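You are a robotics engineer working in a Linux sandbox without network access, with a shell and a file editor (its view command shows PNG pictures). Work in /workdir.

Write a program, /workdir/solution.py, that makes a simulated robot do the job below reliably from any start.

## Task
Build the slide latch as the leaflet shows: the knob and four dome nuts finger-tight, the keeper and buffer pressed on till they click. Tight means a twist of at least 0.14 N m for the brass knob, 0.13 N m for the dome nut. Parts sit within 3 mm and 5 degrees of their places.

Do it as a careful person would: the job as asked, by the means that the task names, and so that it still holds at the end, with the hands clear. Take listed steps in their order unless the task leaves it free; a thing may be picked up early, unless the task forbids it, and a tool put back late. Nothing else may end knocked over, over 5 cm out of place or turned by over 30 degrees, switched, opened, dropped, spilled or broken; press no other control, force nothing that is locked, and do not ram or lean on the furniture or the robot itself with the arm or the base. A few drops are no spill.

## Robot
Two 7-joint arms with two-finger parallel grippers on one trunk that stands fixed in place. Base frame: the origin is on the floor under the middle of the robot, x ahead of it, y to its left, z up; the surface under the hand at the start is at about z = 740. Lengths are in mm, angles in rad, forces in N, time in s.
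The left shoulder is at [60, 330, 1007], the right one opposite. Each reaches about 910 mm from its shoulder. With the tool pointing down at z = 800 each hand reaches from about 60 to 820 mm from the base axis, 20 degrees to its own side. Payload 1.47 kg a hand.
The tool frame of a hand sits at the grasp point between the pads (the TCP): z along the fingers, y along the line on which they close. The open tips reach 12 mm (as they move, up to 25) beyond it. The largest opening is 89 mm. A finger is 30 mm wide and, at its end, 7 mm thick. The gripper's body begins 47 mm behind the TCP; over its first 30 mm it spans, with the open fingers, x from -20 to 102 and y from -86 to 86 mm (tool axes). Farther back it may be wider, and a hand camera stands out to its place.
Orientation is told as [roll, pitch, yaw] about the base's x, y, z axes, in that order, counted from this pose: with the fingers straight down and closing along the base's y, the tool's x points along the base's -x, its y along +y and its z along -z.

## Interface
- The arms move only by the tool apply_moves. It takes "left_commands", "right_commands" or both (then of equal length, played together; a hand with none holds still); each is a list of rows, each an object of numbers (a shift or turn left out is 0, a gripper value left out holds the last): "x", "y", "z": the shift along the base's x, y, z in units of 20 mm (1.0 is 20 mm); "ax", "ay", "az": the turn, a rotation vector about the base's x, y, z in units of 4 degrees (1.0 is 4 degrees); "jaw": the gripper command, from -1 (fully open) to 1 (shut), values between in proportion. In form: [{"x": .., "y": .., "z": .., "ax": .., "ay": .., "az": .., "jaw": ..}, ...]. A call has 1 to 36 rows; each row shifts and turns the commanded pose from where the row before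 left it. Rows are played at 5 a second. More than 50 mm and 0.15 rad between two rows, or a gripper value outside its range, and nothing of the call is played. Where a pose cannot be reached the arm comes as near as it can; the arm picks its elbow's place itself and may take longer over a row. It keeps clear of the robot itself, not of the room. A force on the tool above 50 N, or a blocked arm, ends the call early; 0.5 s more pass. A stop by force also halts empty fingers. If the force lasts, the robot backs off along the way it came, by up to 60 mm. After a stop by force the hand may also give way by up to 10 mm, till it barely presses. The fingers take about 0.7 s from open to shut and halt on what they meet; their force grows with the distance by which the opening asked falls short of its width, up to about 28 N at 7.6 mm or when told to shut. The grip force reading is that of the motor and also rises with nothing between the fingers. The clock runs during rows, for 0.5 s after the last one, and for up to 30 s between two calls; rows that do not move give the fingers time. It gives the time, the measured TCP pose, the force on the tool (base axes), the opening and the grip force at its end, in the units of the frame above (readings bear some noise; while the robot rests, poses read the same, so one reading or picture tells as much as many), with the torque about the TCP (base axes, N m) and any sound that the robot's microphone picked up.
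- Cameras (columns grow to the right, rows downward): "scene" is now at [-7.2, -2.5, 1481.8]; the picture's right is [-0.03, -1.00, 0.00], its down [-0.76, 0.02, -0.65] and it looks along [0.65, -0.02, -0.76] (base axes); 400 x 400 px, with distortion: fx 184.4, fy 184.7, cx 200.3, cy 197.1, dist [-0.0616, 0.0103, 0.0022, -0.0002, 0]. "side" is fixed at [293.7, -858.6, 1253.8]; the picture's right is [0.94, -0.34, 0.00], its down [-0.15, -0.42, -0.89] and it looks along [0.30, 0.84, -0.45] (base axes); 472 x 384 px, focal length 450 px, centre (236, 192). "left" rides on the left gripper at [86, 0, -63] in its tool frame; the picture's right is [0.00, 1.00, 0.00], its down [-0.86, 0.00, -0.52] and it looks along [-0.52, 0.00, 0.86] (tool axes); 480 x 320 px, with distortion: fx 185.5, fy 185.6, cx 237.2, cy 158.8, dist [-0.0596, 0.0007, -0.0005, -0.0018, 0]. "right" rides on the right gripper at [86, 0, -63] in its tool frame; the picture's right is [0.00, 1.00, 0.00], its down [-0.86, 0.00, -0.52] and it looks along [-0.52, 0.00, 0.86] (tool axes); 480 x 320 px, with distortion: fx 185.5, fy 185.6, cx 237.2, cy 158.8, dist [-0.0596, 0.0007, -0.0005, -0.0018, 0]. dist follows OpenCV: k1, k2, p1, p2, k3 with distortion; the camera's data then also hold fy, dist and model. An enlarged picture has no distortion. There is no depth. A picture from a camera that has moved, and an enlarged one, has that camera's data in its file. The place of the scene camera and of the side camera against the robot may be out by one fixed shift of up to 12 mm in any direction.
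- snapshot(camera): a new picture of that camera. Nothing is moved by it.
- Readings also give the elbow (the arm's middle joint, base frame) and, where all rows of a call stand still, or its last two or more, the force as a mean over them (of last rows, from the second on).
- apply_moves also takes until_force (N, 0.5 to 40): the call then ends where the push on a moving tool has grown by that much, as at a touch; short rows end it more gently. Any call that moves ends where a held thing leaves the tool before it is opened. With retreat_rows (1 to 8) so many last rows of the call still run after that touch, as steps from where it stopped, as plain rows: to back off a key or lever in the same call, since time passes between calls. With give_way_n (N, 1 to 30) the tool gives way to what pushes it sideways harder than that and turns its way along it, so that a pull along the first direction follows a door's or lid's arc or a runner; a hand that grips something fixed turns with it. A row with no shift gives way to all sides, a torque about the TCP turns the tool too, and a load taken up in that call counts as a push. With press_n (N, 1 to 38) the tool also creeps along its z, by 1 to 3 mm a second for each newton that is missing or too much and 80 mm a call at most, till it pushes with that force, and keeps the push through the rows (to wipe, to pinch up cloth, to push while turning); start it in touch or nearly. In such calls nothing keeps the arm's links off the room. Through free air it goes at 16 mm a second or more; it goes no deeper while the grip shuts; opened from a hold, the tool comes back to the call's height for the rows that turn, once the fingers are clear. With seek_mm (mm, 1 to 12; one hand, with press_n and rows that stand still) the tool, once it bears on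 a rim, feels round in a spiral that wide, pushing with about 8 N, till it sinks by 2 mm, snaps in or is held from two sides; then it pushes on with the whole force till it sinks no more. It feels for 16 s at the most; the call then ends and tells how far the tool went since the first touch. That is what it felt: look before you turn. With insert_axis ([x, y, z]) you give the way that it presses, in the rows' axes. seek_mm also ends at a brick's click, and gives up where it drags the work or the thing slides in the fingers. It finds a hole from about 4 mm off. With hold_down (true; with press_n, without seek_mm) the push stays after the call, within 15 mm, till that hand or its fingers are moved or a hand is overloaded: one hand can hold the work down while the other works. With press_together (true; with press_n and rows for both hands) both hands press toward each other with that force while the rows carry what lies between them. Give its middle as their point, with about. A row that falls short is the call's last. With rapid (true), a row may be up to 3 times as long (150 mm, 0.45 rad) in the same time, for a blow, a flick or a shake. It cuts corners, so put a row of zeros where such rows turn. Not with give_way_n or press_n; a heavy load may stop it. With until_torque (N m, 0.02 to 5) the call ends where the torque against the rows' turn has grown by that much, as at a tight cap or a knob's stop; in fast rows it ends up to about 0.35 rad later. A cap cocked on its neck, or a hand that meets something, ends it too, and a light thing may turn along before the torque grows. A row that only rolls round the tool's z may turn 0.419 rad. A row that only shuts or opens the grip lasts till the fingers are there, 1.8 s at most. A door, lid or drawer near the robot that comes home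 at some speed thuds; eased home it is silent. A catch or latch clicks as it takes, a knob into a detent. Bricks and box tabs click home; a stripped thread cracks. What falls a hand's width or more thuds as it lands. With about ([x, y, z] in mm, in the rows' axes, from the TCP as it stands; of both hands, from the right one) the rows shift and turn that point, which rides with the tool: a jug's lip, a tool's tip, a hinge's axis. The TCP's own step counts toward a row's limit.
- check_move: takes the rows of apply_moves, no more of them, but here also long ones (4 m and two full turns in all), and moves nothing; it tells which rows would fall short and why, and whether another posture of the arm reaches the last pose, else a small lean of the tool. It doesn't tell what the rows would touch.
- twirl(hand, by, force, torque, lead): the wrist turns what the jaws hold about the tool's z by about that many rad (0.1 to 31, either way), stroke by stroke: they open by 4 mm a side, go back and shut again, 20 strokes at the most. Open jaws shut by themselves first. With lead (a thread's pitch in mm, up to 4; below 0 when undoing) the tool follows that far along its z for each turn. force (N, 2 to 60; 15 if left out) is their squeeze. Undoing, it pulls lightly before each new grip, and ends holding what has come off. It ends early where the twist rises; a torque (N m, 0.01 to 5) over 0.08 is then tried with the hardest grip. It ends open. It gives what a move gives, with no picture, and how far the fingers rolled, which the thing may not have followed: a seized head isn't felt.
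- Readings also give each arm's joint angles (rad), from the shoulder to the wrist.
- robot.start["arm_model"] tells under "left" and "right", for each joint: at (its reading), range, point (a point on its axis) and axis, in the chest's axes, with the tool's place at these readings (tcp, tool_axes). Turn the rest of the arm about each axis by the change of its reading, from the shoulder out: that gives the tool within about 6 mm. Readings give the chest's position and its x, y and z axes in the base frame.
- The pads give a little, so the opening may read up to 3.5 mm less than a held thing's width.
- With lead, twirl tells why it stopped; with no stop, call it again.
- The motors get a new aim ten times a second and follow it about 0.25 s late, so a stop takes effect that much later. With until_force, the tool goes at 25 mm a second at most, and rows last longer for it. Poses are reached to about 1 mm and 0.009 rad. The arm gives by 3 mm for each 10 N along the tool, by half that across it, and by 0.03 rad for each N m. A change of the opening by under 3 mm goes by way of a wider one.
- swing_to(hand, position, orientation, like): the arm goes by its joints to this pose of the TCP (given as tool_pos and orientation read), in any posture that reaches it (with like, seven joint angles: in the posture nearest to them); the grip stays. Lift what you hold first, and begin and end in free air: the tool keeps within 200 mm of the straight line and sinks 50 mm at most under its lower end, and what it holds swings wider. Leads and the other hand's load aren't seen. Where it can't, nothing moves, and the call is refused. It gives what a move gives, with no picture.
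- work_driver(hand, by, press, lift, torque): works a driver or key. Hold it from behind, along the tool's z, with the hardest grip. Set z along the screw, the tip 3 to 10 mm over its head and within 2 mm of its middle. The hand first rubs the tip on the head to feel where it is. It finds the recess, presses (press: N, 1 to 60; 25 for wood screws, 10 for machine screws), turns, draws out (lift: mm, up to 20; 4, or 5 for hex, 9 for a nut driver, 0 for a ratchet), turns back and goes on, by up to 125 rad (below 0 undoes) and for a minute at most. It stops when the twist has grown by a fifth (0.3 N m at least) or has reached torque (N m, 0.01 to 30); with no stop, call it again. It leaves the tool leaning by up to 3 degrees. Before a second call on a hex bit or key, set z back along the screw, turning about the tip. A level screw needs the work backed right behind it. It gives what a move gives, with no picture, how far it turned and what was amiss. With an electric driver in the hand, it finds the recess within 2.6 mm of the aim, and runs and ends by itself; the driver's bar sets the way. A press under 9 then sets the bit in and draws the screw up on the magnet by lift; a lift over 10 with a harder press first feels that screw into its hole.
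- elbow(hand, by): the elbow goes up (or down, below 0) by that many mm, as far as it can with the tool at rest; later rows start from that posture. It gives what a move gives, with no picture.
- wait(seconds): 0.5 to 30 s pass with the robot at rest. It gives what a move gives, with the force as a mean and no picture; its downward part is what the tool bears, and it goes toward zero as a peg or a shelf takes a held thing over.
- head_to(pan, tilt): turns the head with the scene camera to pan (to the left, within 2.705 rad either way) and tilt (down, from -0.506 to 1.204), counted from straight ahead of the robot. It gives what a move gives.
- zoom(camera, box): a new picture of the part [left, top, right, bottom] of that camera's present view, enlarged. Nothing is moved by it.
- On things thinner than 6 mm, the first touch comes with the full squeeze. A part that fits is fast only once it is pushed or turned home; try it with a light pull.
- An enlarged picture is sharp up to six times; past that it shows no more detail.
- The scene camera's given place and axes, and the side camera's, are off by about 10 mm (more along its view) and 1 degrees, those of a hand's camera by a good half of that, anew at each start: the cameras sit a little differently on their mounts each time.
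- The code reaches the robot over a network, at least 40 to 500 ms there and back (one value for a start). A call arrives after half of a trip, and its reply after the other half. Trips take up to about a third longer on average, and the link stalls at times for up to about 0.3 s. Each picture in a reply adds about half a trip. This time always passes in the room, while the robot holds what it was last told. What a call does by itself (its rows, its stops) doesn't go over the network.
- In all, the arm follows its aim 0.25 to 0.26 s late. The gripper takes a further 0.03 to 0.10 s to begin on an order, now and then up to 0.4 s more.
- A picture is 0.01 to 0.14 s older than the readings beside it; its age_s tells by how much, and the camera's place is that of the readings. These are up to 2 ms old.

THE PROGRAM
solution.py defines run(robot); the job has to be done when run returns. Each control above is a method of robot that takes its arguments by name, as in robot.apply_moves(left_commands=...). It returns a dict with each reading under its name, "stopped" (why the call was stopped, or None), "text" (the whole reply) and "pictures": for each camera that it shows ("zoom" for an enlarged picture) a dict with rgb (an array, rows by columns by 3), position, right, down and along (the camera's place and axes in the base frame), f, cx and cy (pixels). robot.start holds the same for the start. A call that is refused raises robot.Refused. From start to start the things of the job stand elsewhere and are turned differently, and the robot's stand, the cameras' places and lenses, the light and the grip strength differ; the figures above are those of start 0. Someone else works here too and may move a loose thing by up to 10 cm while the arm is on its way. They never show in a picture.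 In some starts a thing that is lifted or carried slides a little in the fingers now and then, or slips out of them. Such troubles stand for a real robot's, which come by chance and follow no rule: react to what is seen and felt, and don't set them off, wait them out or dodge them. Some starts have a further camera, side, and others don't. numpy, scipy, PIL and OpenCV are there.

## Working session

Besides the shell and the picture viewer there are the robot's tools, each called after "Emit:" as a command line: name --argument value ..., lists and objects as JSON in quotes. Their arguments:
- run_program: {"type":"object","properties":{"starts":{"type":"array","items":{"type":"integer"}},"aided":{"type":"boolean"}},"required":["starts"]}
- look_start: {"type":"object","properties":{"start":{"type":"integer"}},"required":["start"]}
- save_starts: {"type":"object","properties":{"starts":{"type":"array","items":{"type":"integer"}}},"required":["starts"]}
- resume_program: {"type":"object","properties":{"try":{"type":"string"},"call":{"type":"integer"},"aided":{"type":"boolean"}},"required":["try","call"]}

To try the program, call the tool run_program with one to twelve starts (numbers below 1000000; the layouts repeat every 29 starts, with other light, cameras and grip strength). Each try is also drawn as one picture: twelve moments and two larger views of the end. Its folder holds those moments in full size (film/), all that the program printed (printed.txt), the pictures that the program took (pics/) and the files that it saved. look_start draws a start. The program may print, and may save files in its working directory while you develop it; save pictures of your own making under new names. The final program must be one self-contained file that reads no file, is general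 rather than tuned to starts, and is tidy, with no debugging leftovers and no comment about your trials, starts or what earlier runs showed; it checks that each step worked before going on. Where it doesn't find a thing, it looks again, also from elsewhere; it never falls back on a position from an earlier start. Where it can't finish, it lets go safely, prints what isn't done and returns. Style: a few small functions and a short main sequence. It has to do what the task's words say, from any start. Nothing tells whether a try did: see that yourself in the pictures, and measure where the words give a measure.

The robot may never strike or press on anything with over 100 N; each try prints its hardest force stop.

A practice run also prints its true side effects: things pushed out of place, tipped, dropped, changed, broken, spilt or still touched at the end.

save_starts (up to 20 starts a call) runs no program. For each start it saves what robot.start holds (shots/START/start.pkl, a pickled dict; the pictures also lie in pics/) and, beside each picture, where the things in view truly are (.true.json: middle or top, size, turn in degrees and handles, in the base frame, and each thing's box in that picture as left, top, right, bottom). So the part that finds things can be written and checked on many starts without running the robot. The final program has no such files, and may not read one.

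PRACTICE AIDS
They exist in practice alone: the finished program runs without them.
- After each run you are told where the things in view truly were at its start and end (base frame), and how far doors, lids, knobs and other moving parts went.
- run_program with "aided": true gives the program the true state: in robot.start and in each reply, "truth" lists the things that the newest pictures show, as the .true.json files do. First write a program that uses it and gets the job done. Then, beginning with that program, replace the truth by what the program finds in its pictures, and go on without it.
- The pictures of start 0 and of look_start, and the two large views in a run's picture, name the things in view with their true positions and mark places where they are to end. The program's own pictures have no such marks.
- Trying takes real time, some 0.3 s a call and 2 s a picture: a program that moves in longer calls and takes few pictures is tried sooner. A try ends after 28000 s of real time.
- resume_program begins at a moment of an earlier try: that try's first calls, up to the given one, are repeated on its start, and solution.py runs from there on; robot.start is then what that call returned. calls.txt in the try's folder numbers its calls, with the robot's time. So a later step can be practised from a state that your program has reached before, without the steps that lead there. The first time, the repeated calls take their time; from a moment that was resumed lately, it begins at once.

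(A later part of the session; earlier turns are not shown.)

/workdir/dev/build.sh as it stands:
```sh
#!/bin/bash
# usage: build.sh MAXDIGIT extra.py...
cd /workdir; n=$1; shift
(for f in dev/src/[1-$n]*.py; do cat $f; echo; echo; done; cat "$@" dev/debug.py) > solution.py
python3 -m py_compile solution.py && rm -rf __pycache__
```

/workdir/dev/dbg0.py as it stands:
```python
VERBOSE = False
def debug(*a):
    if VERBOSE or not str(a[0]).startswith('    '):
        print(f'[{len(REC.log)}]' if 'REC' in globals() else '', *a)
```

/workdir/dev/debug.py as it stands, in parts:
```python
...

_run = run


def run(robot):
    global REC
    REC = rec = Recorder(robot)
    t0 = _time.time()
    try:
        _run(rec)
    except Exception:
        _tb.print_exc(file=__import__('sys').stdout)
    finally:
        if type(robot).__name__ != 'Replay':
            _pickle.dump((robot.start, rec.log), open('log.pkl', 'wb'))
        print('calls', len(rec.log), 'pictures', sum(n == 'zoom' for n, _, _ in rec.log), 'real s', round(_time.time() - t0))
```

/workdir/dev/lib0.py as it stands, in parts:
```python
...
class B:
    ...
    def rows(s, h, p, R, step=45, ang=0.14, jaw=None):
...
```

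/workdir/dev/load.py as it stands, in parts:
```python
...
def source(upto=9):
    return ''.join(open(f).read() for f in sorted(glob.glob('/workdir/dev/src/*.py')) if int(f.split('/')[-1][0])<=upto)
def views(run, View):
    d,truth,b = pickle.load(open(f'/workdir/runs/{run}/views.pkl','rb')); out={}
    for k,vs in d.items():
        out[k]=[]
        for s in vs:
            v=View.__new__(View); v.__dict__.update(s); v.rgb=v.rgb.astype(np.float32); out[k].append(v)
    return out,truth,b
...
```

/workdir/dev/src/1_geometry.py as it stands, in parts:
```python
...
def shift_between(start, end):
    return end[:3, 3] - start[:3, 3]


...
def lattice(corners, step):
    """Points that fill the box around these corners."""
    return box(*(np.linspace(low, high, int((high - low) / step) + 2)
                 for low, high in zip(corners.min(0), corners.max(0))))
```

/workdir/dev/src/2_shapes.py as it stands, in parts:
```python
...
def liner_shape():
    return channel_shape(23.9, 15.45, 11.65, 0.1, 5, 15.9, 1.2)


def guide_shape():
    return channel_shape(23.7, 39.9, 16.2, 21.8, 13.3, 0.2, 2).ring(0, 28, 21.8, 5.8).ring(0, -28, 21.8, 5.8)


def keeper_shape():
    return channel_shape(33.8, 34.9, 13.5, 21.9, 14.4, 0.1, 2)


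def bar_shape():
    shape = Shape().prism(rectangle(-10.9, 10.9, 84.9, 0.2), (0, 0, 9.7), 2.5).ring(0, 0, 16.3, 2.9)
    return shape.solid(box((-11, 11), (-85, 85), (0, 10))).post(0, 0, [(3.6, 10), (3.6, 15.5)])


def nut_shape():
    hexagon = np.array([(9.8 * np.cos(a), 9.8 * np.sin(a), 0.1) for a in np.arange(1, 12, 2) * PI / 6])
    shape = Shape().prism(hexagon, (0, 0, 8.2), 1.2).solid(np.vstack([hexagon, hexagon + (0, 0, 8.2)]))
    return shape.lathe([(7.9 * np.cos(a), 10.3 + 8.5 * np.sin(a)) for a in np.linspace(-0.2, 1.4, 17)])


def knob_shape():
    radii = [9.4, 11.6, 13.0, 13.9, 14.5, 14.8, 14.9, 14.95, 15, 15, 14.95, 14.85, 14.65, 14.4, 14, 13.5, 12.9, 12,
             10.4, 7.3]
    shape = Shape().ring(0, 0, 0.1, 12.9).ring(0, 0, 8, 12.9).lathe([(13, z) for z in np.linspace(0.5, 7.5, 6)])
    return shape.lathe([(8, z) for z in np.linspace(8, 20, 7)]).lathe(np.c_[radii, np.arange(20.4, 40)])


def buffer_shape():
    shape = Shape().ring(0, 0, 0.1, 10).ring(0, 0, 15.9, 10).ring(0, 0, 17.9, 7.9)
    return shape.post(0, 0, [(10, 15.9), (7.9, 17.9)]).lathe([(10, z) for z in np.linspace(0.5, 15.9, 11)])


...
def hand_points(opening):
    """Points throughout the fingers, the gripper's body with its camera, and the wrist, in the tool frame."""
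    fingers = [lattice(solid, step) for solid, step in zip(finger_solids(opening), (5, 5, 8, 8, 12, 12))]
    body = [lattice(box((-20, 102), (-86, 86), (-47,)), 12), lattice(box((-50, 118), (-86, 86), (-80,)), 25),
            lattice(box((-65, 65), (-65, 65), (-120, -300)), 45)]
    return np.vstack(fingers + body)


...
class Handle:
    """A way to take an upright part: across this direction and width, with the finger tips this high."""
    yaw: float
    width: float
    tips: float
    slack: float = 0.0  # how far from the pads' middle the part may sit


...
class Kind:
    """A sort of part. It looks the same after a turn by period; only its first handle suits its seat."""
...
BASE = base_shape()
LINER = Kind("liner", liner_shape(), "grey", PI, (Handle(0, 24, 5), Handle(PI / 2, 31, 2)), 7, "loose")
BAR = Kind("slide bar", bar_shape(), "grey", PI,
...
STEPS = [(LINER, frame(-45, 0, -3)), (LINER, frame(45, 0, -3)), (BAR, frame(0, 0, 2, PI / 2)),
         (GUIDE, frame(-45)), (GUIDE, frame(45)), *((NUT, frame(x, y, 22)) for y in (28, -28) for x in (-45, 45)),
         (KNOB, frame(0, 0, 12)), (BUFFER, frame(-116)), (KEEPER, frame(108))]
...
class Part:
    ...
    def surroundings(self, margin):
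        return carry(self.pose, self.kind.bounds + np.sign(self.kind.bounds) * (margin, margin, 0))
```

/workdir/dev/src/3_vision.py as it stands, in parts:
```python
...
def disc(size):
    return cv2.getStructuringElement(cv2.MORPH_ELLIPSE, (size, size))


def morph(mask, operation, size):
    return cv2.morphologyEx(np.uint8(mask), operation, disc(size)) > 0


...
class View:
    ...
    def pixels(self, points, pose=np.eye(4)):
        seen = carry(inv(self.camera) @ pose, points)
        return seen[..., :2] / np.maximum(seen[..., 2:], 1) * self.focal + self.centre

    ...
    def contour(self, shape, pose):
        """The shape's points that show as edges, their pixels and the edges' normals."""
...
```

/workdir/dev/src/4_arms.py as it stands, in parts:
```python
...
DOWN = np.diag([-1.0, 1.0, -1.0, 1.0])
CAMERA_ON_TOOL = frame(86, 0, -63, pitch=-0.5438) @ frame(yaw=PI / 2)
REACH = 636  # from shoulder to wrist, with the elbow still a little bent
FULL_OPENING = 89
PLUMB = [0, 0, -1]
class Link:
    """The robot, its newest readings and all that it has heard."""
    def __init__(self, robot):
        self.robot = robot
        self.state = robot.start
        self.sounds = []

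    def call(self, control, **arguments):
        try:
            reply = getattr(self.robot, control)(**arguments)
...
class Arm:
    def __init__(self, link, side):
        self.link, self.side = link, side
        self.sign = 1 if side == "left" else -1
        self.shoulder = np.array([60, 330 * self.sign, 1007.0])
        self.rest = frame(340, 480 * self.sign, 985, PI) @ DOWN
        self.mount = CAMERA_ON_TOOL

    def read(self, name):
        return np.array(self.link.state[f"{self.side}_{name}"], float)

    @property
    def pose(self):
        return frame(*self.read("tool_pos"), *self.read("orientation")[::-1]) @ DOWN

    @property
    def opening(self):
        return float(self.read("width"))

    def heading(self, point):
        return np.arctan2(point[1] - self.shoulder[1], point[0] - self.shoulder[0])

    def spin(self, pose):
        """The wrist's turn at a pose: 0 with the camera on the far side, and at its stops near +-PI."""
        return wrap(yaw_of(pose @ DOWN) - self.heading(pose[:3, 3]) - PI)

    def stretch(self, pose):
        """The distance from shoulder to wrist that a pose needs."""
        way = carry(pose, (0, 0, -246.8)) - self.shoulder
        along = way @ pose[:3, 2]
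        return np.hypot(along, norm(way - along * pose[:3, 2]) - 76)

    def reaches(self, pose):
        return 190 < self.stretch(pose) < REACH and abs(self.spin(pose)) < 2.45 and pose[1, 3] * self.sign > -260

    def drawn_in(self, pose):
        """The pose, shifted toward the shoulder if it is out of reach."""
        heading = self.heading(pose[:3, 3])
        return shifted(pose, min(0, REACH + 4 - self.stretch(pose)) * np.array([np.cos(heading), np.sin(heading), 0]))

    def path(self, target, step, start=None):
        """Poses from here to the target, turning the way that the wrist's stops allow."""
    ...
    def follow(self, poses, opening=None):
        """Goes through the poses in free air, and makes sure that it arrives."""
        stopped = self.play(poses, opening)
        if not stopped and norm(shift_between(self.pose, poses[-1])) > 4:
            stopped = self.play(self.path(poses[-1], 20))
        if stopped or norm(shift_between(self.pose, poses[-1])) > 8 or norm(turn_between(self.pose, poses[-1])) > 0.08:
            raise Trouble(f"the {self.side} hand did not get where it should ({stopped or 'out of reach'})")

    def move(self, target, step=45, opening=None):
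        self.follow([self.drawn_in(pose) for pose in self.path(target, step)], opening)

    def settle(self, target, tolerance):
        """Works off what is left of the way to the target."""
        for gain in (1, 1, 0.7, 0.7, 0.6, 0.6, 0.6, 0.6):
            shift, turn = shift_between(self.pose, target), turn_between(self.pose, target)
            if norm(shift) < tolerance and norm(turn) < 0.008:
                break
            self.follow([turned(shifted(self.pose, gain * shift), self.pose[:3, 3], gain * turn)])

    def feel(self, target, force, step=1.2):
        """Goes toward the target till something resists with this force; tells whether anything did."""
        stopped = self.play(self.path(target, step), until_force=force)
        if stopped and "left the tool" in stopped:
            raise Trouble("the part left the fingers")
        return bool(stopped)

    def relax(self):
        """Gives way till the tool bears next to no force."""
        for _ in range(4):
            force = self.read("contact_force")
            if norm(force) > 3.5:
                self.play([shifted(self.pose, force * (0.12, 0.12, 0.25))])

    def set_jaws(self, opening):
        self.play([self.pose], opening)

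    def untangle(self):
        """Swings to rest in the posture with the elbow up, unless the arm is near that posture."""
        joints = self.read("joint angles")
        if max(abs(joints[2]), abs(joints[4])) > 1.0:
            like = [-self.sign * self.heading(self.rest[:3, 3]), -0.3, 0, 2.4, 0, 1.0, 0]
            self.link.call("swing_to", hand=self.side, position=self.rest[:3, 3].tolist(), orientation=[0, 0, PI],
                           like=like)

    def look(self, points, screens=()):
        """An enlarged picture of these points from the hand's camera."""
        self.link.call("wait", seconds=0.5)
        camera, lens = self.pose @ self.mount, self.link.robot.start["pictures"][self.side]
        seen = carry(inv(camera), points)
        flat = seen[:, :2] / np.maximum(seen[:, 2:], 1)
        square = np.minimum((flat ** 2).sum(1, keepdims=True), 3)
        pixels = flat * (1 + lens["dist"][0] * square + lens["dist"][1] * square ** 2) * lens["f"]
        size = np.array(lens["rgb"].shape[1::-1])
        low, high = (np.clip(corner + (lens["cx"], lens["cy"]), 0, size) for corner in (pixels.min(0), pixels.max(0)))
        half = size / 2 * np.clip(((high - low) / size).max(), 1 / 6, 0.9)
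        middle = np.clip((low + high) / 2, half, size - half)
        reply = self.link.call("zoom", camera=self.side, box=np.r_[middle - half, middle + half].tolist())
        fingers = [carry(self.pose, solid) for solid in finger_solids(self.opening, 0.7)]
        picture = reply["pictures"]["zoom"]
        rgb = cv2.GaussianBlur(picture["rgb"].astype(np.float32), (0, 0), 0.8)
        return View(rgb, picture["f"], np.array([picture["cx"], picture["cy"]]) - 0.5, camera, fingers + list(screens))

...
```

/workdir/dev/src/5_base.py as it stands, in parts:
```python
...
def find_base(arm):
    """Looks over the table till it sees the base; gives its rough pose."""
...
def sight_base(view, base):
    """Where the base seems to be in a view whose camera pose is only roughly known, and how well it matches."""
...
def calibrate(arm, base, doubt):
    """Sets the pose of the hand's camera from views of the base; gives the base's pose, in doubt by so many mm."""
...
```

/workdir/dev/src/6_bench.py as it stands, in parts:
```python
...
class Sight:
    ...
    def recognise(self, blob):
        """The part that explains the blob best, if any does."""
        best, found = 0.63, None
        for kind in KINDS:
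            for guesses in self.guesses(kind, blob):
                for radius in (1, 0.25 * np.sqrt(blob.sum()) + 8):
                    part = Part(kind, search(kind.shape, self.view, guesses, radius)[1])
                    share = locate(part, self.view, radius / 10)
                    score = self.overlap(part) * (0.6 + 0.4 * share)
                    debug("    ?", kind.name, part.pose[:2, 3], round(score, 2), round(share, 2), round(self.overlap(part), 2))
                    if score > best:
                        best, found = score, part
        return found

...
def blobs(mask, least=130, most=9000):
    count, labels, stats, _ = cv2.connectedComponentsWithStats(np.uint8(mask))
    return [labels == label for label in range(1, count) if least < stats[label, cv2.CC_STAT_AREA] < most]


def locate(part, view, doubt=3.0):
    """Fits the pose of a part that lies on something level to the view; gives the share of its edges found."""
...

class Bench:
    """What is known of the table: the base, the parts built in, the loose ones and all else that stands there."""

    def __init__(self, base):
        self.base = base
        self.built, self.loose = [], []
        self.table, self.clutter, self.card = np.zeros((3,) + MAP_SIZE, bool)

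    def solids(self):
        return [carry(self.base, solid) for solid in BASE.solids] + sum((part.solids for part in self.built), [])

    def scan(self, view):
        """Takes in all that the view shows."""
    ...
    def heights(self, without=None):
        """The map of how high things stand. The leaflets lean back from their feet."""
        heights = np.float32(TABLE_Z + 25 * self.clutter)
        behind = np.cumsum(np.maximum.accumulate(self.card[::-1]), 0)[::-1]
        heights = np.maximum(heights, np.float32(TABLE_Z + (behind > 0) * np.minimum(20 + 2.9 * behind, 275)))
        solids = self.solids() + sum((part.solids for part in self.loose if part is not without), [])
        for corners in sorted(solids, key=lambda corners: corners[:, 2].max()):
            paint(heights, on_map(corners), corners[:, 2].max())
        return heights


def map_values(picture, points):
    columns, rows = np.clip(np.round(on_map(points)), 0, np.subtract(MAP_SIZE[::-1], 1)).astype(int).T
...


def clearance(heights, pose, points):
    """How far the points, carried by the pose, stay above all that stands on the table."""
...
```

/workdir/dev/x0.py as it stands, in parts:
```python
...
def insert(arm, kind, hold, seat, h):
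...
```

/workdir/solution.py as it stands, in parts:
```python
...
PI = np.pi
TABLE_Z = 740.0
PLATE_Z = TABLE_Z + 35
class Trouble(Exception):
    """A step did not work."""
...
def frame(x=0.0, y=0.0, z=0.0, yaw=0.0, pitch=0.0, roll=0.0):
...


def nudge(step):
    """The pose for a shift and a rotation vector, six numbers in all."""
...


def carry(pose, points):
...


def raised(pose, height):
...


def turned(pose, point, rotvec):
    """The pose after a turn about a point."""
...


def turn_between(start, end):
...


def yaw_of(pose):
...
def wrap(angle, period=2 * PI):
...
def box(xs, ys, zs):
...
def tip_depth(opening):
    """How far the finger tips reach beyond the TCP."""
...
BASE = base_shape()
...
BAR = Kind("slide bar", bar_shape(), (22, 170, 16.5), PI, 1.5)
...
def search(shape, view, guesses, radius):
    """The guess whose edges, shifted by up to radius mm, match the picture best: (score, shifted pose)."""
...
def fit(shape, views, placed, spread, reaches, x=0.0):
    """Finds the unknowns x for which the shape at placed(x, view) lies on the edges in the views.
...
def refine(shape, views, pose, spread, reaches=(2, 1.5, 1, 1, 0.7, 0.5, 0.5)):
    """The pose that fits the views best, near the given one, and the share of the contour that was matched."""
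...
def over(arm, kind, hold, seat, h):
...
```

```bash
cd /workdir; sed -i 's/best, found = 0.63, None/best, found = 0.58, None/' dev/src/6_bench.py
python3 - <<'E'
p='/workdir/dev/src/6_bench.py'; s=open(p).read()
s=s.replace('''class Bench:
''','''def spot(part, view, radius=10):
    """Finds the part anew within the radius of where it was; gives the share of its edges found."""
    step = min(0.13, 2 / np.ptp(part.kind.bounds, axis=0).max())
    guesses = [part.pose @ frame(yaw=step * count) for count in (range(-4, 5) if part.kind.period else [0])]
    options = [Part(part.kind, search(part.kind.shape, view, guesses, within)[1]) for within in (1, 4, radius)]
    shares = [locate(option, view) for option in options]
    part.pose = options[np.argmax(shares)].pose
    return max(shares)


class Bench:
''')
s=s.replace('''    def solids(self):
        return [carry(self.base, solid) for solid in BASE.solids] + sum((part.solids for part in self.built), [])
''','''    def solids(self, without=None):
        built = (part.solids for part in self.built if part is not without)
        return sum(built, [carry(self.base, solid) for solid in BASE.solids])
''')
s=s.replace("solids = self.solids() + sum((part.solids for part in self.loose if part is not without), [])","solids = sum((part.solids for part in self.loose if part is not without), self.solids(without))")
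open(p,'w').write(s)

p='/workdir/dev/src/4_arms.py'; s=open(p).read()
s=s.replace('''        self.sounds = []

''','''        self.sounds = []
        self.arms = [Arm(self, "right"), Arm(self, "left")]

''')
s=s.replace('''        self.mount = CAMERA_ON_TOOL
''','''        self.mount = CAMERA_ON_TOOL
        self.load = None
''')
a=s.index('    def untangle(self):'); b=s.index('    def look(self')
s=s[:a]+'''    @property
    def tangled(self):
        return np.abs(self.read("joint angles")[[2, 4]]).max() > 1.2

    def untangle(self):
        """Swings to rest in the posture with the elbow up."""
        like = [-self.sign * self.heading(self.rest[:3, 3]), -0.3, 0, 2.4, 0, 1.0, 0]
        self.link.call("swing_to", hand=self.side, position=self.rest[:3, 3].tolist(), orientation=[0, 0, PI], like=like)

'''+s[b:]
open(p,'w').write(s)

p='/workdir/dev/src/5_base.py'; s=open(p).read()
import re
s=re.sub(r"        print\(arm.side, round.*# DEBUG\n","",s)
s=re.sub(r"    print\(arm.side, round.*# DEBUG\n","    debug('calibrated', arm.side, len(marks), round(share, 2), x * np.r_[1, 1, 1, 1e3, 1e3, 1e3, 1, 1, 1, 1e3])\n",s)
open(p,'w').write(s)
E
cat > dev/src/7_plan.py <<'E'
# ---------------------------------------------------------------- planning

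TILTS = 0, 0.12, -0.12, 0.24, -0.24, 0.36, -0.36, 0.48, 0.6
DETOUR = 3.5  # the cost of setting a part down and taking it up again


@dataclass
class Grip:
    """A hand at a handle, turned about the part's axis and tilted about the line on which the fingers close."""
    arm: Arm
    handle: Handle
    turn: float
    tilt: float
    play: float = 10  # by how much the open jaws are wider than the handle

    @property
    def opening(self):
        return min(self.handle.width + self.play, FULL_OPENING)

    @cached_property
    def pose(self):
        """The tool's pose in the frame of the part."""
        height = self.handle.tips + 15 * abs(np.sin(self.tilt))
        aside = self.handle.slack * np.clip(self.tilt / 0.24, -1, 1)
        return (frame(0, 0, height, self.turn + self.handle.yaw + PI / 2) @ frame(-aside, pitch=self.tilt) @ DOWN
                @ frame(z=-tip_depth(self.handle.width)))


class Room:
    """The room that the things on the table leave for a hand."""

    def __init__(self, bench, without=None):
        heights = bench.heights(without)
        self.tight, self.ample, self.wide = (cv2.dilate(heights, disc(size)) for size in (3, 9, 25))

    def cost(self, arm, pose, opening):
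        """How awkward a pose of the tool is; infinite if it is out of reach or the hand would touch something."""
        points = hand_points(round(opening))
        if not (arm.reaches(pose) and arm.reaches(raised(pose, 40))) or clearance(self.tight, pose, points) < 0:
            return np.inf
        cramped = clearance(self.ample, pose, points) < 0
        return 0.6 * cramped + 0.1 * arm.spin(pose) ** 2 + 0.4 * (arm.stretch(pose) / REACH) ** 12

    def grip_cost(self, grip, pose):
        return self.cost(grip.arm, pose @ grip.pose, grip.opening)


@dataclass
class Plan:
    cost: float
    part: Part
    grip: Grip
    direct: bool  # whether this grip can take the part to its seat


def plan_pick(arms, room, part, seat):
    """The best way to take a loose part."""
    kind, plans = part.kind, []
    for arm, handle, tilt in product(arms, kind.handles, TILTS):
        onward = DETOUR
        if handle is kind.handles[0] and abs(tilt) < 0.4:
            onward = min(onward, *(room.grip_cost(Grip(arm, handle, turn, tilt), seat) for turn in kind.turns))
        for turn, play in product(kind.turns, (18, 9)):
            grip = Grip(arm, handle, turn, tilt, play)
            cost = room.grip_cost(grip, part.pose) + (3 if tilt > 0 else -5) * tilt + 5 / (grip.opening - handle.width)
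            plans.append(Plan(cost + onward, part, grip, onward < DETOUR))
    return min(plans, key=lambda plan: plan.cost)


def plan_spot(arms, bench, load, seat):
    """A free place on the table from which the held part can be taken to its seat."""
    room, kind = Room(bench), load.part.kind
    ideal = min(bench.base[0, 3] - 130, 520), bench.base[1, 3] / 2, TABLE_Z
    footprint = lattice(kind.bounds * (1, 1, 0), 6)
    table = morph(bench.table, cv2.MORPH_ERODE, 41)
    shifts = sorted(box(np.arange(-200, 101, 20), np.arange(-300, 301, 20), (0,)), key=norm)
    for shift, yaw in product(shifts, (0, PI / 4, -PI / 4, PI / 2)):
        place = frame(*ideal + shift, yaw_of(seat) + yaw)
        if map_values(table, carry(place, footprint)).all() and clearance(room.wide, place, footprint) >= 0:
            cost, place = load.best_turn(room, place)
            if cost < 1 and plan_pick(arms, room, Part(kind, place), seat).direct:
                return place
    raise Trouble(f"there is no room to set the {kind.name} down")


def plan_strokes(arms, room, part):
    """The grip at which strokes round a threaded part begin, and the angle of each stroke."""
    options = []
    for arm, tilt in product(arms, (0, 0.06, 0.12, 0.18, 0.24, 0.3, 0.36)):
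        grips = [Grip(arm, part.kind.handles[0], turn, tilt) for turn in np.arange(12) * PI / 6]
        costs = [room.grip_cost(grip, part.pose) for grip in grips]
        for first, count in product(range(0, 12, 2 if part.kind.period else 1), (2, 4, 6, 8)):
            swept = [(first - step) % 12 for step in range(count + 1)]
            spins = [arm.spin(part.pose @ grips[index].pose) for index in swept]
            if (np.diff(spins) < 0).all():
                cost = max(costs[index] for index in swept) + 8 * tilt + 6 / count
                options.append((cost, grips[first], count * PI / 6))
    cost, grip, angle = min(options, key=lambda option: option[0])
    if cost == np.inf:
        raise Trouble(f"no hand can turn the {part.kind.name}")
    return grip, angle
E
cat > dev/src/8_handling.py <<'E'
# ---------------------------------------------------------------- moving and looking about

def travel(arm, bench, target, opening=None):
    """Takes the hand and its load to the target, above all that stands in the way."""
    for other in arm.link.arms:
        if other is not arm:
            park(other, bench)
    points, gap, step = hand_points(round(opening or arm.opening)), 35, 35
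    if arm.load:
        points, gap, step = np.vstack([points, carry(arm.load.hold, lattice(arm.load.part.kind.bounds, 6))]), 18, 20
    heights = Room(bench).wide
    poses = [arm.pose] + arm.path(target, step)
    needs = np.array([pose[2, 3] + max(0, gap - clearance(heights, pose, points)) for pose in poses])
    apart = np.abs(np.arange(len(poses)) - np.arange(len(poses))[:, None])
    levels = (needs - 0.8 * step * np.maximum(apart - 1, 0)).max(1)
    way = [raised(pose, level - pose[2, 3]) for pose, level in zip(poses, levels)]
    down = [raised(target, height) for height in np.arange(0, levels[-1] - target[2, 3], 0.8 * step)[::-1]]
    arm.follow([arm.drawn_in(pose) for pose in arm.path(way[0], step) + way[1:] + down], opening)


def park(arm, bench):
    if norm(shift_between(arm.pose, arm.rest)) > 30:
        travel(arm, bench, arm.rest)
    if arm.tangled:
        arm.untangle()


def look_down(arms, bench, x, y, height=340):
    """Scans the table around a place from above."""
    arm = min(arms, key=lambda arm: abs(y - arm.shoulder[1]))
    pose = frame(yaw=PI, pitch=0.35) @ DOWN
    pose[:3, 3] = (x, y, TABLE_Z + height) - (pose @ arm.mount)[:3, 3]
    travel(arm, bench, pose, 60)
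    bench.scan(arm.look(carry(arm.pose @ arm.mount, box((-70, 70), (-80, 20), (100,))), bench.solids()))


def survey(arms, bench, columns=(-170, 50, 270), rows=(60, -160), height=340):
    for index, column in enumerate(columns):
        for row in rows[::(-1) ** index]:
            look_down(arms, bench, bench.base[0, 3] + row, bench.base[1, 3] + column, height)
    debug("survey", [(part.kind.name, *part.pose[:2, 3].round().astype(int).tolist()) for part in bench.loose])


def find(arms, bench, kind):
    """The loose parts of a kind. If none is known, it looks closer at what is unexplained, then all over."""
    def known():
        return [part for part in bench.loose if part.kind is kind]

    for blob in sorted(blobs(bench.clutter, 100, 6000), key=np.sum):
        if not known():
            row, column = ndimage.center_of_mass(blob)
            look_down(arms, bench, 1050 - row, 700 - column, 250)
    if not known():
        survey(arms, bench, (-260, -100, 60, 220, 380), (110, -50, -210), 290)
    if not known():
        raise Trouble(f"no {kind.name} is to be seen")
    return known()


# ---------------------------------------------------------------- taking and leaving parts

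HOVER = 40


@dataclass
class Load:
    """A part in a hand, and its pose in the tool frame."""
    arm: Arm
    part: Part
    hold: np.ndarray
    width: float
    share: float  # how much of its edges showed when it was taken

    @property
    def pose(self):
        return self.arm.pose @ self.hold

    def tool_for(self, pose):
        return pose @ inv(self.hold)

    def best_turn(self, room, pose):
        """The cost and the pose of the easiest way to bring the part to this pose or one that looks the same."""
        poses = [pose @ frame(yaw=turn) for turn in self.part.kind.turns]
        costs = [room.cost(self.arm, self.tool_for(pose), self.width + 10) for pose in poses]
        return min(costs), poses[np.argmin(costs)]

    def check(self):
        if abs(self.arm.opening - self.width) > 3:
            raise Trouble(f"the {self.part.kind.name} has left the fingers")

    def look(self, bench):
        """Looks whether the part has slid or swung between the pads."""
        self.check()
        part, tool = Part(self.part.kind, self.pose), self.arm.pose
        view = self.arm.look(part.surroundings(10), bench.solids())
        tool, pivot = self.arm.pose, frame(z=tip_depth(self.width) - 4)

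        def slid(x):
            return pivot @ nudge(x) @ inv(pivot) @ self.hold

        best = 0.0, self.hold
        for drop, swing in product((0, 2.5, 5), (0, 0.1, -0.1, 0.22, -0.22)):
            start = np.array([0, 0, drop, 0, swing, 0])
            x, share = fit(part.kind.shape, [view], lambda x, _: tool @ slid(start + x), (0.2, 0.2, 1, 0.003, 0.03, 0.003),
                           (1.5, 1, 1, 0.7, 0.5, 0.5))
            best = max(best, (share - 0.01 * drop - 0.2 * abs(swing), slid(start + x)), key=lambda found: found[0])
            if best[0] > self.share - 0.06:
                break
        debug("  in hand", round(best[0], 2), round(self.share, 2), (best[1] - self.hold)[:3, 3], 1000 * turn_between(self.hold, best[1]))
        if best[0] < 0.5:
            raise Trouble(f"the {part.kind.name} sits askew in the fingers")
        self.hold = best[1]

    def bring(self, bench, pose, height):
        """Carries the part to this height over the pose, or one that looks the same; gives that pose."""
        room = Room(bench)
        for _ in range(3):
            cost, pose = self.best_turn(room, pose)
            if cost == np.inf:
                break
            hold = self.hold
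            travel(self.arm, bench, self.tool_for(raised(pose, height)))
            self.look(bench)
            if norm(shift_between(hold, self.hold)) < 1.5 and norm(turn_between(hold, self.hold)) < 0.04:
                return pose
        raise Trouble(f"the {self.part.kind.name} cannot be put down as it is held")

    def release(self):
        self.arm.relax()
        self.part.pose = self.pose
        self.arm.set_jaws(self.width + 10)
        self.arm.load = None
        self.arm.move(raised(self.arm.pose, HOVER), 15)


def approach(arms, bench, kind, seat):
    """Brings a hand over a part of this kind and looks till the part is seen twice in one place; gives the plan."""
    plan = min((plan_pick(arms, Room(bench, part), part, seat) for part in find(arms, bench, kind)),
               key=lambda plan: plan.cost)
    part, arm = plan.part, plan.grip.arm
    if arm.tangled:
        park(arm, bench)
    for looks in range(5):
        if plan.cost == np.inf:
            raise Trouble(f"no hand can get at the {kind.name}")
        arm, before = plan.grip.arm, part.pose
        travel(arm, bench, raised(part.pose @ plan.grip.pose, HOVER), plan.grip.opening)
        share = spot(part, arm.look(part.surroundings(14), bench.solids()))
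        debug("  spot", kind.name, arm.side, part.pose[:2, 3], round(share, 2), (part.pose - before)[:2, 3], round(yaw_of(inv(before) @ part.pose), 2), 'tilt', plan.grip.tilt, 'cost', round(plan.cost, 1))
        if share < 0.5:
            bench.loose.remove(part)
            raise Trouble(f"the {kind.name} is not where it was")
        room = Room(bench, part)
        if room.grip_cost(plan.grip, part.pose) > room.grip_cost(plan.grip, before) + 0.5:
            plan = plan_pick(arms, room, part, seat)
        elif looks and norm(shift_between(before, part.pose)) < 1.5:
            return plan
    raise Trouble(f"the {kind.name} does not lie still")


def take(bench, part, grip):
    """Takes the part, from just above it."""
    arm, target = grip.arm, part.pose @ grip.pose
    arm.settle(raised(target, HOVER), 1.2)
    if arm.feel(raised(target, 3), 5, 3):
        raise Trouble("something is in the fingers' way")
    arm.settle(target, 0.7)
    arm.set_jaws(0)
    if abs(arm.opening - grip.handle.width) > 2.5:
        raise Trouble(f"the fingers missed the {part.kind.name}")
    part.pose = raised(arm.pose @ inv(grip.pose), 0) if False else part.pose
    before = part.pose
    share = spot(part, arm.look(part.surroundings(10), bench.solids()), 8)
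    debug("  taken", arm.opening, arm.read("finger_force"), round(share, 2), (inv(arm.pose) @ part.pose - inv(grip.pose))[:3, 3], (inv(arm.pose) @ before - inv(grip.pose))[:3, 3])
    if share < 0.5:
        raise Trouble(f"the {part.kind.name} is not between the pads as it should be")
    bench.loose.remove(part)
    arm.load = Load(arm, part, inv(arm.pose) @ part.pose, arm.opening, share)
    return arm.load


def set_aside(arms, bench, load, seat):
    """Sets the part down on a free place of the table."""
    place = plan_spot(arms, bench, load, seat)
    debug("  aside", place[:2, 3])
    try:
        place = load.bring(bench, place, 12)
    except Trouble:
        load.check()
    load.arm.feel(load.tool_for(raised(place, -12)), 4)
    load.release()
    load.part.pose = frame(*load.part.pose[:2, 3], TABLE_Z, yaw_of(load.part.pose))
    bench.loose.append(load.part)


# ---------------------------------------------------------------- joining

def lower(load, seat, force=5):
    """Lowers the part till it meets something; gives its height over the seat."""
    load.arm.feel(raised(load.arm.pose, seat[2, 3] - load.pose[2, 3] - 2 - force / 3), force, 1)
    load.check()
    debug("  lower", force, (load.pose - seat)[:3, 3], load.arm.read("contact_force"), load.arm.link.sounds[-1:])
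    return load.pose[2, 3] - seat[2, 3]


def seek(load):
    """Feels round for the hole, with the part bearing on its rim."""
    reply = load.arm.play([load.arm.pose], press_n=9, seek_mm=3, insert_axis=PLUMB)
    debug("  seek", reply)
    load.arm.relax()


def holds(arm):
    """Tries a light pull."""
    arm.relax()
    held = arm.feel(raised(arm.pose, 6), 5, 0.6)
    debug("  pull", held)
    return held


def drop_in(load, seat):
    if lower(load, seat) < 1.3:
        return True
    seek(load)
    return lower(load, seat) < 1.6


def start_thread(load, seat):
    lower(load, seat, 4)
    if holds(load.arm):
        return True
    lower(load, seat, 4)
    seek(load)
    return holds(load.arm)


def click_in(load, seat):
    sounds = load.arm.link.sounds
    sounds.clear()
    for force in (5, 9, 12, 15):
        if "snap" not in sounds[-1:] and lower(load, seat, force) > 3 and force == 12:
            seek(load)
    return holds(load.arm) and "snap" in sounds[-1:]


JOINTS = {"loose": drop_in, "thread": start_thread, "snap": click_in}


def join(bench, load, seat):
    """Puts the part on its seat and lets go."""
    kind, arm = load.part.kind, load.arm
    for _ in range(2):
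        seat = load.bring(bench, seat, kind.entry + 8)
        arm.move(load.tool_for(raised(seat, kind.entry)), 5)
        arm.settle(load.tool_for(raised(seat, kind.entry)), 0.4)
        if JOINTS[kind.joint](load, seat):
            load.release()
            return
        arm.move(raised(arm.pose, kind.entry + 8), 5)
    raise Trouble(f"the {kind.name} does not go onto its seat")


# ---------------------------------------------------------------- screwing

TIGHT = 0.19


def twist(arm, axis):
    """The torque in N m with which the hand tightens what it holds."""
    lever = (arm.pose[:3, 3] - axis) / 1000
    return (arm.read("ft_torque") + np.cross(lever, arm.read("contact_force")))[2]


def stroke(arm, axis, start, angle):
    """Turns the gripped part clockwise by the angle at most; tells whether it has come tight."""
    def done():
        return wrap(yaw_of(start @ DOWN) - yaw_of(arm.pose @ DOWN) - angle / 2) + angle / 2

    def arc(end, step):
        turns = np.linspace(done(), end, int(abs(end - done()) / step) + 2)[1:]
        return [raised(turned(start, axis, (0, 0, -turn)), 0) for turn in turns]

    for _ in range(4):
        if not arm.play(arc(angle, 0.3), until_torque=0.11, rapid=True):
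            return False
        twists = []
        while done() < angle + 0.3 and len(twists) < 14:
            arm.play(arc(done() + 0.04, 1))
            twists.append(twist(arm, axis))
            if len(twists) > 2 and np.mean(twists[-3:]) > TIGHT or len(twists) > 5 and np.mean(twists[-3:]) < 0.05:
                break
        debug("  creep", round(done(), 2), np.array(twists), arm.opening)
        if len(twists) > 2 and np.mean(twists[-3:]) > TIGHT:
            return True
        if done() > angle - 0.05:
            break
    return False


def tighten(arms, bench, part):
    """Runs a started nut or knob down its thread, stroke by stroke, till it is tight."""
    grip, angle = plan_strokes(arms, Room(bench, part), part)
    arm, axis, start = grip.arm, part.pose[:3, 3], part.pose @ grip.pose
    debug("  strokes", arm.side, grip.tilt, round(np.degrees(angle)))
    travel(arm, bench, raised(start, HOVER), grip.opening)
    arm.settle(raised(start, HOVER), 1)
    if arm.feel(raised(start, 3), 5, 3):
        raise Trouble("something is in the fingers' way")
    for count in range(int(7 * 2 * PI / angle)):
        arm.settle(start, 1)
        arm.set_jaws(0)
        if abs(arm.opening - grip.handle.width) > 3.2:
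            raise Trouble(f"the fingers missed the {part.kind.name}")
        width = arm.opening
        tight = stroke(arm, axis, start, angle)
        part.pose = frame(*axis, yaw_of(arm.pose @ inv(grip.pose)))
        debug("    stroke", count, width, arm.opening, arm.read("contact_force"))
        arm.set_jaws(grip.opening)
        if tight:
            debug("  tight after", count, "strokes")
            arm.move(raised(arm.pose, HOVER), 15)
            return arm
        turns = np.linspace(angle, 0, int(angle / 0.35) + 2)[1:]
        arm.play([turned(start, axis, (0, 0, -turn)) for turn in turns], rapid=True)
    raise Trouble(f"the {part.kind.name} does not come tight")
E
cat > dev/src/9_main.py <<'E'
# ---------------------------------------------------------------- the job

def inspect(arm, bench, part):
    """Looks at a part on the base; gives its pose and the share of its edges found."""
    view = arm.look(part.surroundings(10), bench.solids(part))
    pose, share = refine(part.kind.shape, [view], part.pose, (1, 1, 1, 0.01, 0.01, 0.03))
    debug("  seen", round(share, 2), (pose - part.pose)[:3, 3], 1000 * turn_between(part.pose, pose))
    return pose, share


def place(arms, bench, kind, seat):
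    """Fetches a part and puts it on its seat, by way of the table if the first grip does not suit."""
    for _ in range(3):
        plan = approach(arms, bench, kind, seat)
        load = take(bench, plan.part, plan.grip)
        if plan.direct:
            join(bench, load, seat)
            part = load.part
            part.pose = frame(*seat[:3, 3], yaw_of(part.pose))
            bench.built.append(part)
            inspect(load.arm, bench, Part(kind, raised(part.pose, 6.5)) if kind.joint == "thread" else part) if kind.joint != "thread" else None
            return part
        set_aside(arms, bench, load, seat)
    raise Trouble(f"no grip on the {kind.name} suits its seat")


def recover(arms, bench, seat):
    """Frees the hands and looks over the table where they were."""
    for arm in arms:
        if norm(shift_between(arm.pose, arm.rest)) > 30:
            x, y, _ = arm.pose[:3, 3]
            arm.relax()
            if arm.load and abs(arm.opening - arm.load.width) < 3:
                set_aside(arms, bench, arm.load, seat)
            arm.load = None
            arm.set_jaws(min(arm.opening + 10, FULL_OPENING))
            look_down(arms, bench, x, y, 300)


def persist(action, arms, bench, seat, *arguments):
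    """Tries the action again after each trouble, six times in all."""
    for attempt in range(6):
        try:
            if attempt:
                recover(arms, bench, seat)
            return action(arms, bench, *arguments)
        except Trouble as trouble:
            print(f"Trouble: {trouble}.")
    raise Trouble("giving up")


def set_up(arms):
    """Finds the base, sets both hands' cameras against it and looks over the table."""
    right, left = arms
    left.move(left.rest)
    bench = Bench(calibrate(right, find_base(right), 10))
    park(right, bench)
    calibrate(left, bench.base, 0.05)
    debug("base", bench.base[:3, 3], 1000 * (yaw_of(bench.base) + PI / 2))
    survey(arms, bench, (270, 50, -170))
    return bench


def run(robot):
    arms = Link(robot).arms
    bench = set_up(arms)
    for kind, seat in STEPS:
        seat = bench.base @ seat
        debug("STEP", kind.name, seat[:2, 3], "t", arms[0].link.state["clock"])
        part = persist(place, arms, bench, seat, kind, seat)
        if kind.joint == "thread":
            inspect(persist(tighten, arms, bench, seat, part), bench, part)
    for arm in arms:
        park(arm, bench)
E
cat >> dev/debug.py <<'E'
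E
python3 - <<'E'
p='/workdir/dev/debug.py'; s=open(p).read()
s=s.replace('''_run = run
''','''_run = run
_VIEWS = []
_look = Arm.look


def _logged_look(self, points, screens=()):
    import sys
    v = _look(self, points, screens)
    f = sys._getframe(1); L = f.f_locals
    part = L.get('part')
    _VIEWS.append(dict(n=len(REC.log), side=self.side, who=f.f_code.co_name, focal=v.focal, centre=v.centre, camera=v.camera,
                       screens=v.screens, tool=self.pose, opening=self.opening, kind=part and part.kind.name, pose=part and part.pose.copy(),
                       base=L['bench'].base if 'bench' in L else None))
    return v


Arm.look = _logged_look
''')
s=s.replace("open('log.pkl', 'wb'))\n","open('log.pkl', 'wb'))\n            _pickle.dump(_VIEWS, open('views.pkl', 'wb'))\n")
open(p,'w').write(s)
E
dev/build.sh 9 dev/dbg0.py; wc -l solution.py
```

```text
1436 solution.py
```

```bash
cd /workdir; cat > dev/t_plan.py <<'E'
import sys,time,json,glob; sys.path.insert(0,'/workdir/dev')
from load import *
exec(source(9)); exec(open('/workdir/dev/dbg0.py').read())
class Fake: start={}
arms=Link(Fake()).arms
for run in ('006_start0','006_start3','006_start7','006_start9'):
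    V,truth,b=views(run,View)
    base=frame(b[0],b[1],PLATE_Z,-PI/2); B=Bench(base)
    for side in ('right','left'):
        vs=V['cal',side]; sp=np.r_[6,6,6,.015,.015,.015]
        placed=lambda x,view: view.camera@inv(view.camera@nudge(x))@base
        marks=[(v,v.contour(BASE,sight_base(v,base)[0])) for v in vs]
        x=least_squares(lambda x:np.concatenate([x/sp]+[(v.pixels(p[::20],placed(x,v))-q[::20]).ravel() for v,(p,q,_) in marks]),0*sp,x_scale=sp,loss='soft_l1').x
        x,sh=fit(BASE,vs,placed,sp,(1,.7,.5,.5),x)
        for v in V['survey',side]:
            v.camera=v.camera@nudge(x); v.screens+=B.solids(); B.scan(v)
    if run=='006_start7': B.loose.append(Part(BAR,frame(814,-107,740,np.radians(13)))); B.clutter[:]=0; B.card[:]=0
    print(run,b)
    for kind,seat in STEPS:
        seat=base@seat; t=time.time()
        ps=[plan_pick(arms,Room(B,p),p,seat) for p in B.loose if p.kind is kind]
        if not ps: print('  none',kind.name); continue
        p=min(ps,key=lambda p:p.cost); g=p.grip; B.loose.remove(p.part)
        s=f"  {kind.name} {p.part.pose[:2,3].round()} {g.arm.side} tilt {g.tilt} open {g.opening} cost {p.cost:.1f} direct {p.direct} {time.time()-t:.1f}s"
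        if not p.direct:
            t=time.time(); s+=f" spot {plan_spot(arms,B,Load(g.arm,p.part,inv(g.pose),g.handle.width,1),seat)[:2,3]} {time.time()-t:.1f}s"
        part=Part(kind,seat); B.built.append(part)
        if kind.joint=='thread':
            t=time.time(); g,a=plan_strokes(arms,Room(B,part),part); s+=f" strokes {g.arm.side} {g.tilt} {np.degrees(a):.0f} {time.time()-t:.1f}s"
        print(s)
E
python3 dev/t_plan.py
```

```text
006_start0 (675.0, -80.0)
  liner [495. -68.] right tilt 0 open 42 cost 0.7 direct True 0.2s
  liner [613. 223.] right tilt 0.36 open 42 cost 1.7 direct True 0.1s
  slide bar [534.  63.] right tilt 0 open 40 cost 0.7 direct True 0.1s
  guide [469. 253.] right tilt 0.12 open 42 cost 1.0 direct True 0.1s
  guide [717. 259.] left tilt 0.36 open 42 cost 1.7 direct True 0.1s
  dome nut [ 531. -270.] right tilt 0.12 open 35 cost 0.9 direct True 0.3s strokes right 0.06 60 0.1s
  dome nut [ 456. -376.] right tilt 0 open 35 cost 0.5 direct True 0.3s strokes right 0 180 0.1s
  dome nut [ 738. -403.] right tilt 0 open 35 cost 0.7 direct True 0.2s strokes right 0 180 0.1s
  dome nut [767. -39.] right tilt 0.36 open 35 cost 2.4 direct True 0.1s strokes right 0 180 0.1s
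  knob [ 579. -161.] right tilt 0 open 48 cost 0.5 direct True 0.1s strokes right 0 240 0.1s
  buffer [ 500. -150.] left tilt 0 open 38 cost 0.7 direct True 0.1s
  keeper [ 635. -303.] right tilt 0 open 52 cost 0.5 direct True 0.1s
006_start3 (525.0, -80.0)
  liner [373. -33.] left tilt 0 open 42 cost 0.4 direct True 0.2s
  liner [283.  -9.] right tilt 0 open 42 cost 0.4 direct True 0.1s
  slide bar [ 332. -175.] left tilt 0 open 40 cost 0.5 direct True 0.1s
  guide [502. 121.] left tilt 0 open 42 cost 0.4 direct True 0.2s
  guide [605.  89.] left tilt -0.12 open 42 cost 2.0 direct True 0.1s
  dome nut [ 428. -125.] right tilt 0 open 35 cost 0.3 direct True 0.3s strokes right 0 180 0.1s
  dome nut [ 622. -281.] right tilt 0.36 open 35 cost 1.4 direct True 0.2s strokes right 0 180 0.1s
  dome nut [ 266. -269.] right tilt -0.24 open 35 cost 1.5 direct True 0.2s strokes right 0 180 0.1s
  dome nut [623.  -7.] left tilt 0.6 open 35 cost 5.6 direct False 0.1s spot [395. -40.] 0.1s strokes right 0 180 0.1s
  knob [ 496. -293.] right tilt 0 open 48 cost 0.3 direct True 0.1s strokes right 0 240 0.1s
  buffer [ 440. -199.] right tilt 0.12 open 38 cost 0.7 direct True 0.1s
  keeper [411.  58.] right tilt 0 open 52 cost 0.9 direct True 0.1s
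006_start7 (725.0, -130.0)
  liner [641.  16.] right tilt 0.12 open 42 cost 1.0 direct True 0.1s
  liner [832. 166.] left tilt 0.48 open 49 cost 5.7 direct False 0.1s spot [520. -65.] 0.1s
  slide bar [ 814. -107.] right tilt 0.36 open 26 cost 5.2 direct False 0.1s spot [500. -65.] 0.2s
  guide [615.  93.] right tilt 0.12 open 42 cost 1.1 direct True 0.1s
  guide [724. 111.] left tilt 0 open 42 cost 4.1 direct False 0.1s spot [520. -65.] 0.1s
  dome nut [ 595. -338.] right tilt 0.24 open 35 cost 1.3 direct True 0.3s strokes right 0.18 60 0.1s
  dome nut [ 526. -184.] right tilt 0.12 open 35 cost 0.9 direct True 0.3s strokes right 0.12 120 0.1s
  dome nut [551. -93.] right tilt 0 open 35 cost 0.6 direct True 0.2s strokes right 0 180 0.1s
  dome nut [598. -67.] right tilt 0 open 35 cost 0.7 direct True 0.1s strokes right 0 240 0.1s
  knob [ 641. -148.] right tilt 0 open 48 cost 0.6 direct True 0.1s strokes right 0 240 0.1s
  buffer [ 563. -248.] right tilt 0.24 open 38 cost 1.2 direct True 0.1s
  keeper [ 747. -336.] right tilt 0 open 52 cost 0.7 direct True 0.1s
006_start9 (675.0, -30.0)
  liner [458.  -5.] right tilt 0 open 42 cost 0.7 direct True 0.1s
  liner [754.  88.] right tilt 0 open 42 cost inf direct True 0.1s
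  slide bar [552. 108.] right tilt 0 open 40 cost 1.0 direct True 0.1s
  guide [546. 281.] left tilt 0 open 42 cost 0.7 direct True 0.1s
  guide [764. 274.] left tilt 0 open 42 cost 4.7 direct False 0.1s spot [520. -15.] 0.1s
  dome nut [ 432. -153.] left tilt 0.12 open 35 cost 1.0 direct True 0.3s strokes left 0.12 60 0.1s
  dome nut [ 459. -326.] right tilt 0 open 35 cost 0.6 direct True 0.2s strokes right 0 180 0.1s
  dome nut [ 651. -268.] right tilt 0 open 35 cost 0.6 direct True 0.2s strokes left 0 180 0.1s
  dome nut [ 760. -182.] right tilt 0.24 open 35 cost 1.2 direct True 0.1s strokes right 0 180 0.1s
  none knob
  buffer [515. -80.] left tilt 0 open 38 cost 0.5 direct True 0.1s
  keeper [588. -48.] left tilt 0.36 open 79 cost 5.8 direct False 0.1s spot [520. -15.] 0.1s
```

```bash
cd /workdir; python3 - <<'E'
p='/workdir/dev/src/7_plan.py'; s=open(p).read()
s=s.replace('''    play: float = 10  # by how much the open jaws are wider than the handle
''','''    aside: float = 0  # how far it is shifted along the pads
    play: float = 10  # by how much the open jaws are wider than the handle
''')
s=s.replace("aside = self.handle.slack * np.clip(self.tilt / 0.24, -1, 1)","aside = np.clip(np.clip(30 * self.tilt, -8, 8) + self.aside, -self.handle.slack, self.handle.slack)")
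s=s.replace('''        return 0.6 * cramped + 0.1 * arm.spin(pose) ** 2 + 0.4 * (arm.stretch(pose) / REACH) ** 12
''','''        across = min(0, arm.sign * pose[1, 3]) / 200
        return 0.6 * cramped + 0.3 * across ** 2 + 0.1 * arm.spin(pose) ** 2 + 0.4 * (arm.stretch(pose) / REACH) ** 12
''')
a=s.index('def plan_pick('); b=s.index('def plan_spot(')
s=s[:a]+'''def plan_pick(arms, room, part, seat):
    """The best way to take a loose part."""
    kind, best = part.kind, Plan(np.inf, part, None, False)
    for aside, tilt, arm, handle in product((0, 7, -7, 15, -15), TILTS, arms, kind.handles):
        cost = (3 if tilt > 0 else -5) * tilt + 0.12 * abs(aside)
        if cost + 0.3 > best.cost:
            continue
        onward = DETOUR
        if handle is kind.handles[0] and abs(tilt) < 0.4:
            onward = min(onward, *(room.grip_cost(Grip(arm, handle, turn, tilt, aside), seat) for turn in kind.turns))
        for turn, play in product(kind.turns, (18, 8)):
            grip = Grip(arm, handle, turn, tilt, aside, play)
            total = cost + room.grip_cost(grip, part.pose) + 5 / (grip.opening - handle.width) + onward
            if total < best.cost:
                best = Plan(total, part, grip, onward < DETOUR)
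    return best


'''+s[b:]
open(p,'w').write(s)
p='/workdir/dev/src/2_shapes.py'; s=open(p).read()
a=s.index('LINER = Kind'); b=s.index('KINDS = ')
s=s[:a]+'''LINER = Kind("liner", liner_shape(), "grey", PI, (Handle(0, 24, 5, 0), Handle(0, 24, 1.3, 14), Handle(PI / 2, 31, 2, 14)),
             7, "loose")
BAR = Kind("slide bar", bar_shape(), "grey", PI,
           (Handle(0, 22, 1.5, 15), *(Handle(yaw, 8, 10.8, 9) for yaw in np.arange(6) * PI / 6)), 15, "loose")
GUIDE = Kind("guide", guide_shape(), "dark", PI, (Handle(0, 24, 14, 15), Handle(PI / 2, 80, 4, 12)), 34, "loose")
NUT = Kind("dome nut", nut_shape(), "grey", PI / 3, (Handle(0, 17, 1.3, 9),), 14, "thread")
KNOB = Kind("knob", knob_shape(), "brass", 0, (Handle(0, 30, 18, 8),), 11, "thread")
BUFFER = Kind("buffer", buffer_shape(), "red", 0, (Handle(0, 20, 3, 9),), 14, "snap")
KEEPER = Kind("keeper", keeper_shape(), "brass", PI, (Handle(0, 34, 13.5, 15), Handle(PI / 2, 70, 4, 14)), 14, "snap")
'''+s[b:]
s=s.replace("    slack: float = 0.0  # how far","    slack: float  # how far")
open(p,'w').write(s)
E
cat > dev/t_mc.py <<'E'
import sys,time; sys.path.insert(0,'/workdir/dev')
from load import *
exec(source(9)); exec(open('/workdir/dev/dbg0.py').read())
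class Fake: start={}
arms=Link(Fake()).arms
rng=np.random.default_rng(int(sys.argv[1])); from collections import Counter; C=Counter()
t0=time.time()
while time.time()-t0<120:
    bx=rng.choice([525,575,625,675,725]); by=rng.choice([-130,-80,-30,20]); base=frame(bx,by,PLATE_Z,-PI/2); B=Bench(base)
    kind,seat=STEPS[rng.integers(12)]; seat=base@seat
    p=Part(kind,frame(bx+rng.uniform(-130,130),by+rng.uniform(-220,220),TABLE_Z,rng.uniform(0,2*PI)))
    pts=carry(p.pose,lattice(kind.bounds,4))[:,:2]-(bx,by); gap=np.hypot(*np.maximum(np.abs(pts)-(55,150),0).T).min()
    if not 3<gap<20: continue
    B.loose=[p]; pl=plan_pick(arms,Room(B,p),p,seat); C[kind.name,pl.cost<np.inf]+=1
    if pl.cost==np.inf: print(kind.name,bx,by,p.pose[:2,3].round(),round(np.degrees(wrap(yaw_of(p.pose),PI))),'gap',round(gap))
print(sorted(C.items()))
E
python3 dev/t_mc.py 1 > /tmp/mc1.txt & python3 dev/t_plan.py | grep -E "006|False|inf"; wait; cat /tmp/mc1.txt
```

```text
006_start0 (675.0, -80.0)
006_start3 (525.0, -80.0)
006_start7 (725.0, -130.0)
  liner [832. 166.] left tilt 0.48 open 42 cost 5.7 direct False 0.1s spot [520. -65.] 0.1s
  slide bar [ 814. -107.] right tilt 0.36 open 26 cost 5.2 direct False 0.2s spot [500. -65.] 0.1s
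  guide [724. 111.] left tilt 0 open 42 cost 4.1 direct False 0.1s spot [520. -65.] 0.1s
006_start9 (675.0, -30.0)
dome nut 725 20 [810. -20.] 18 gap 19
dome nut 725 20 [800.  21.] 81 gap 9
dome nut 675 -130 [749.  -9.] -68 gap 6
dome nut 725 -80 [ 796. -108.] -75 gap 5
liner 725 -80 [810.  -6.] 40 gap 11
dome nut 675 -30 [748.  23.] 3 gap 9
dome nut 725 -30 [803. -42.] 70 gap 11
dome nut 725 20 [797.  32.] 73 gap 5
liner 725 -130 [775.  41.] 73 gap 7
buffer 725 -80 [794. -27.] -2 gap 4
dome nut 725 20 [ 755. -145.] -87 gap 6
guide 725 -130 [806.   6.] -17 gap 3
liner 725 20 [803. 158.] -37 gap 4
dome nut 725 20 [ 796. -111.] -38 gap 3
dome nut 525 20 [ 457. -107.] -1 gap 5
guide 725 -130 [ 778. -299.] 85 gap 4
dome nut 725 -130 [ 795. -227.] 81 gap 4
dome nut 725 20 [798.  75.] -70 gap 6
guide 725 20 [829.  -3.] 28 gap 20
dome nut 725 20 [ 802. -106.] 1 gap 13
dome nut 725 -130 [798.  11.] 88 gap 8
buffer 675 20 [746.  57.] 10 gap 4
guide 725 -80 [810.  37.] -23 gap 3
liner 725 -30 [803. -19.] -26 gap 6
liner 725 -130 [807. -35.] 45 gap 8
dome nut 725 20 [797. -16.] 87 gap 7
[(('buffer', False), 2), (('buffer', np.True_), 93), (('dome nut', False), 15), (('dome nut', np.True_), 410), (('guide', False), 4), (('guide', np.True_), 228), (('keeper', np.True_), 115), (('knob', np.True_), 115), (('liner', False), 5), (('liner', np.True_), 231), (('slide bar', np.True_), 75)]Traceback (most recent call last):
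  File "/workdir/dev/t_plan.py", line 24, in <module>
    s=f"  {kind.name} {p.part.pose[:2,3].round()} {g.arm.side} tilt {g.tilt} open {g.opening} cost {p.cost:.1f} direct {p.direct} {time.time()-t:.1f}s"
                                                   ^^^^^
AttributeError: 'NoneType' object has no attribute 'arm'
```

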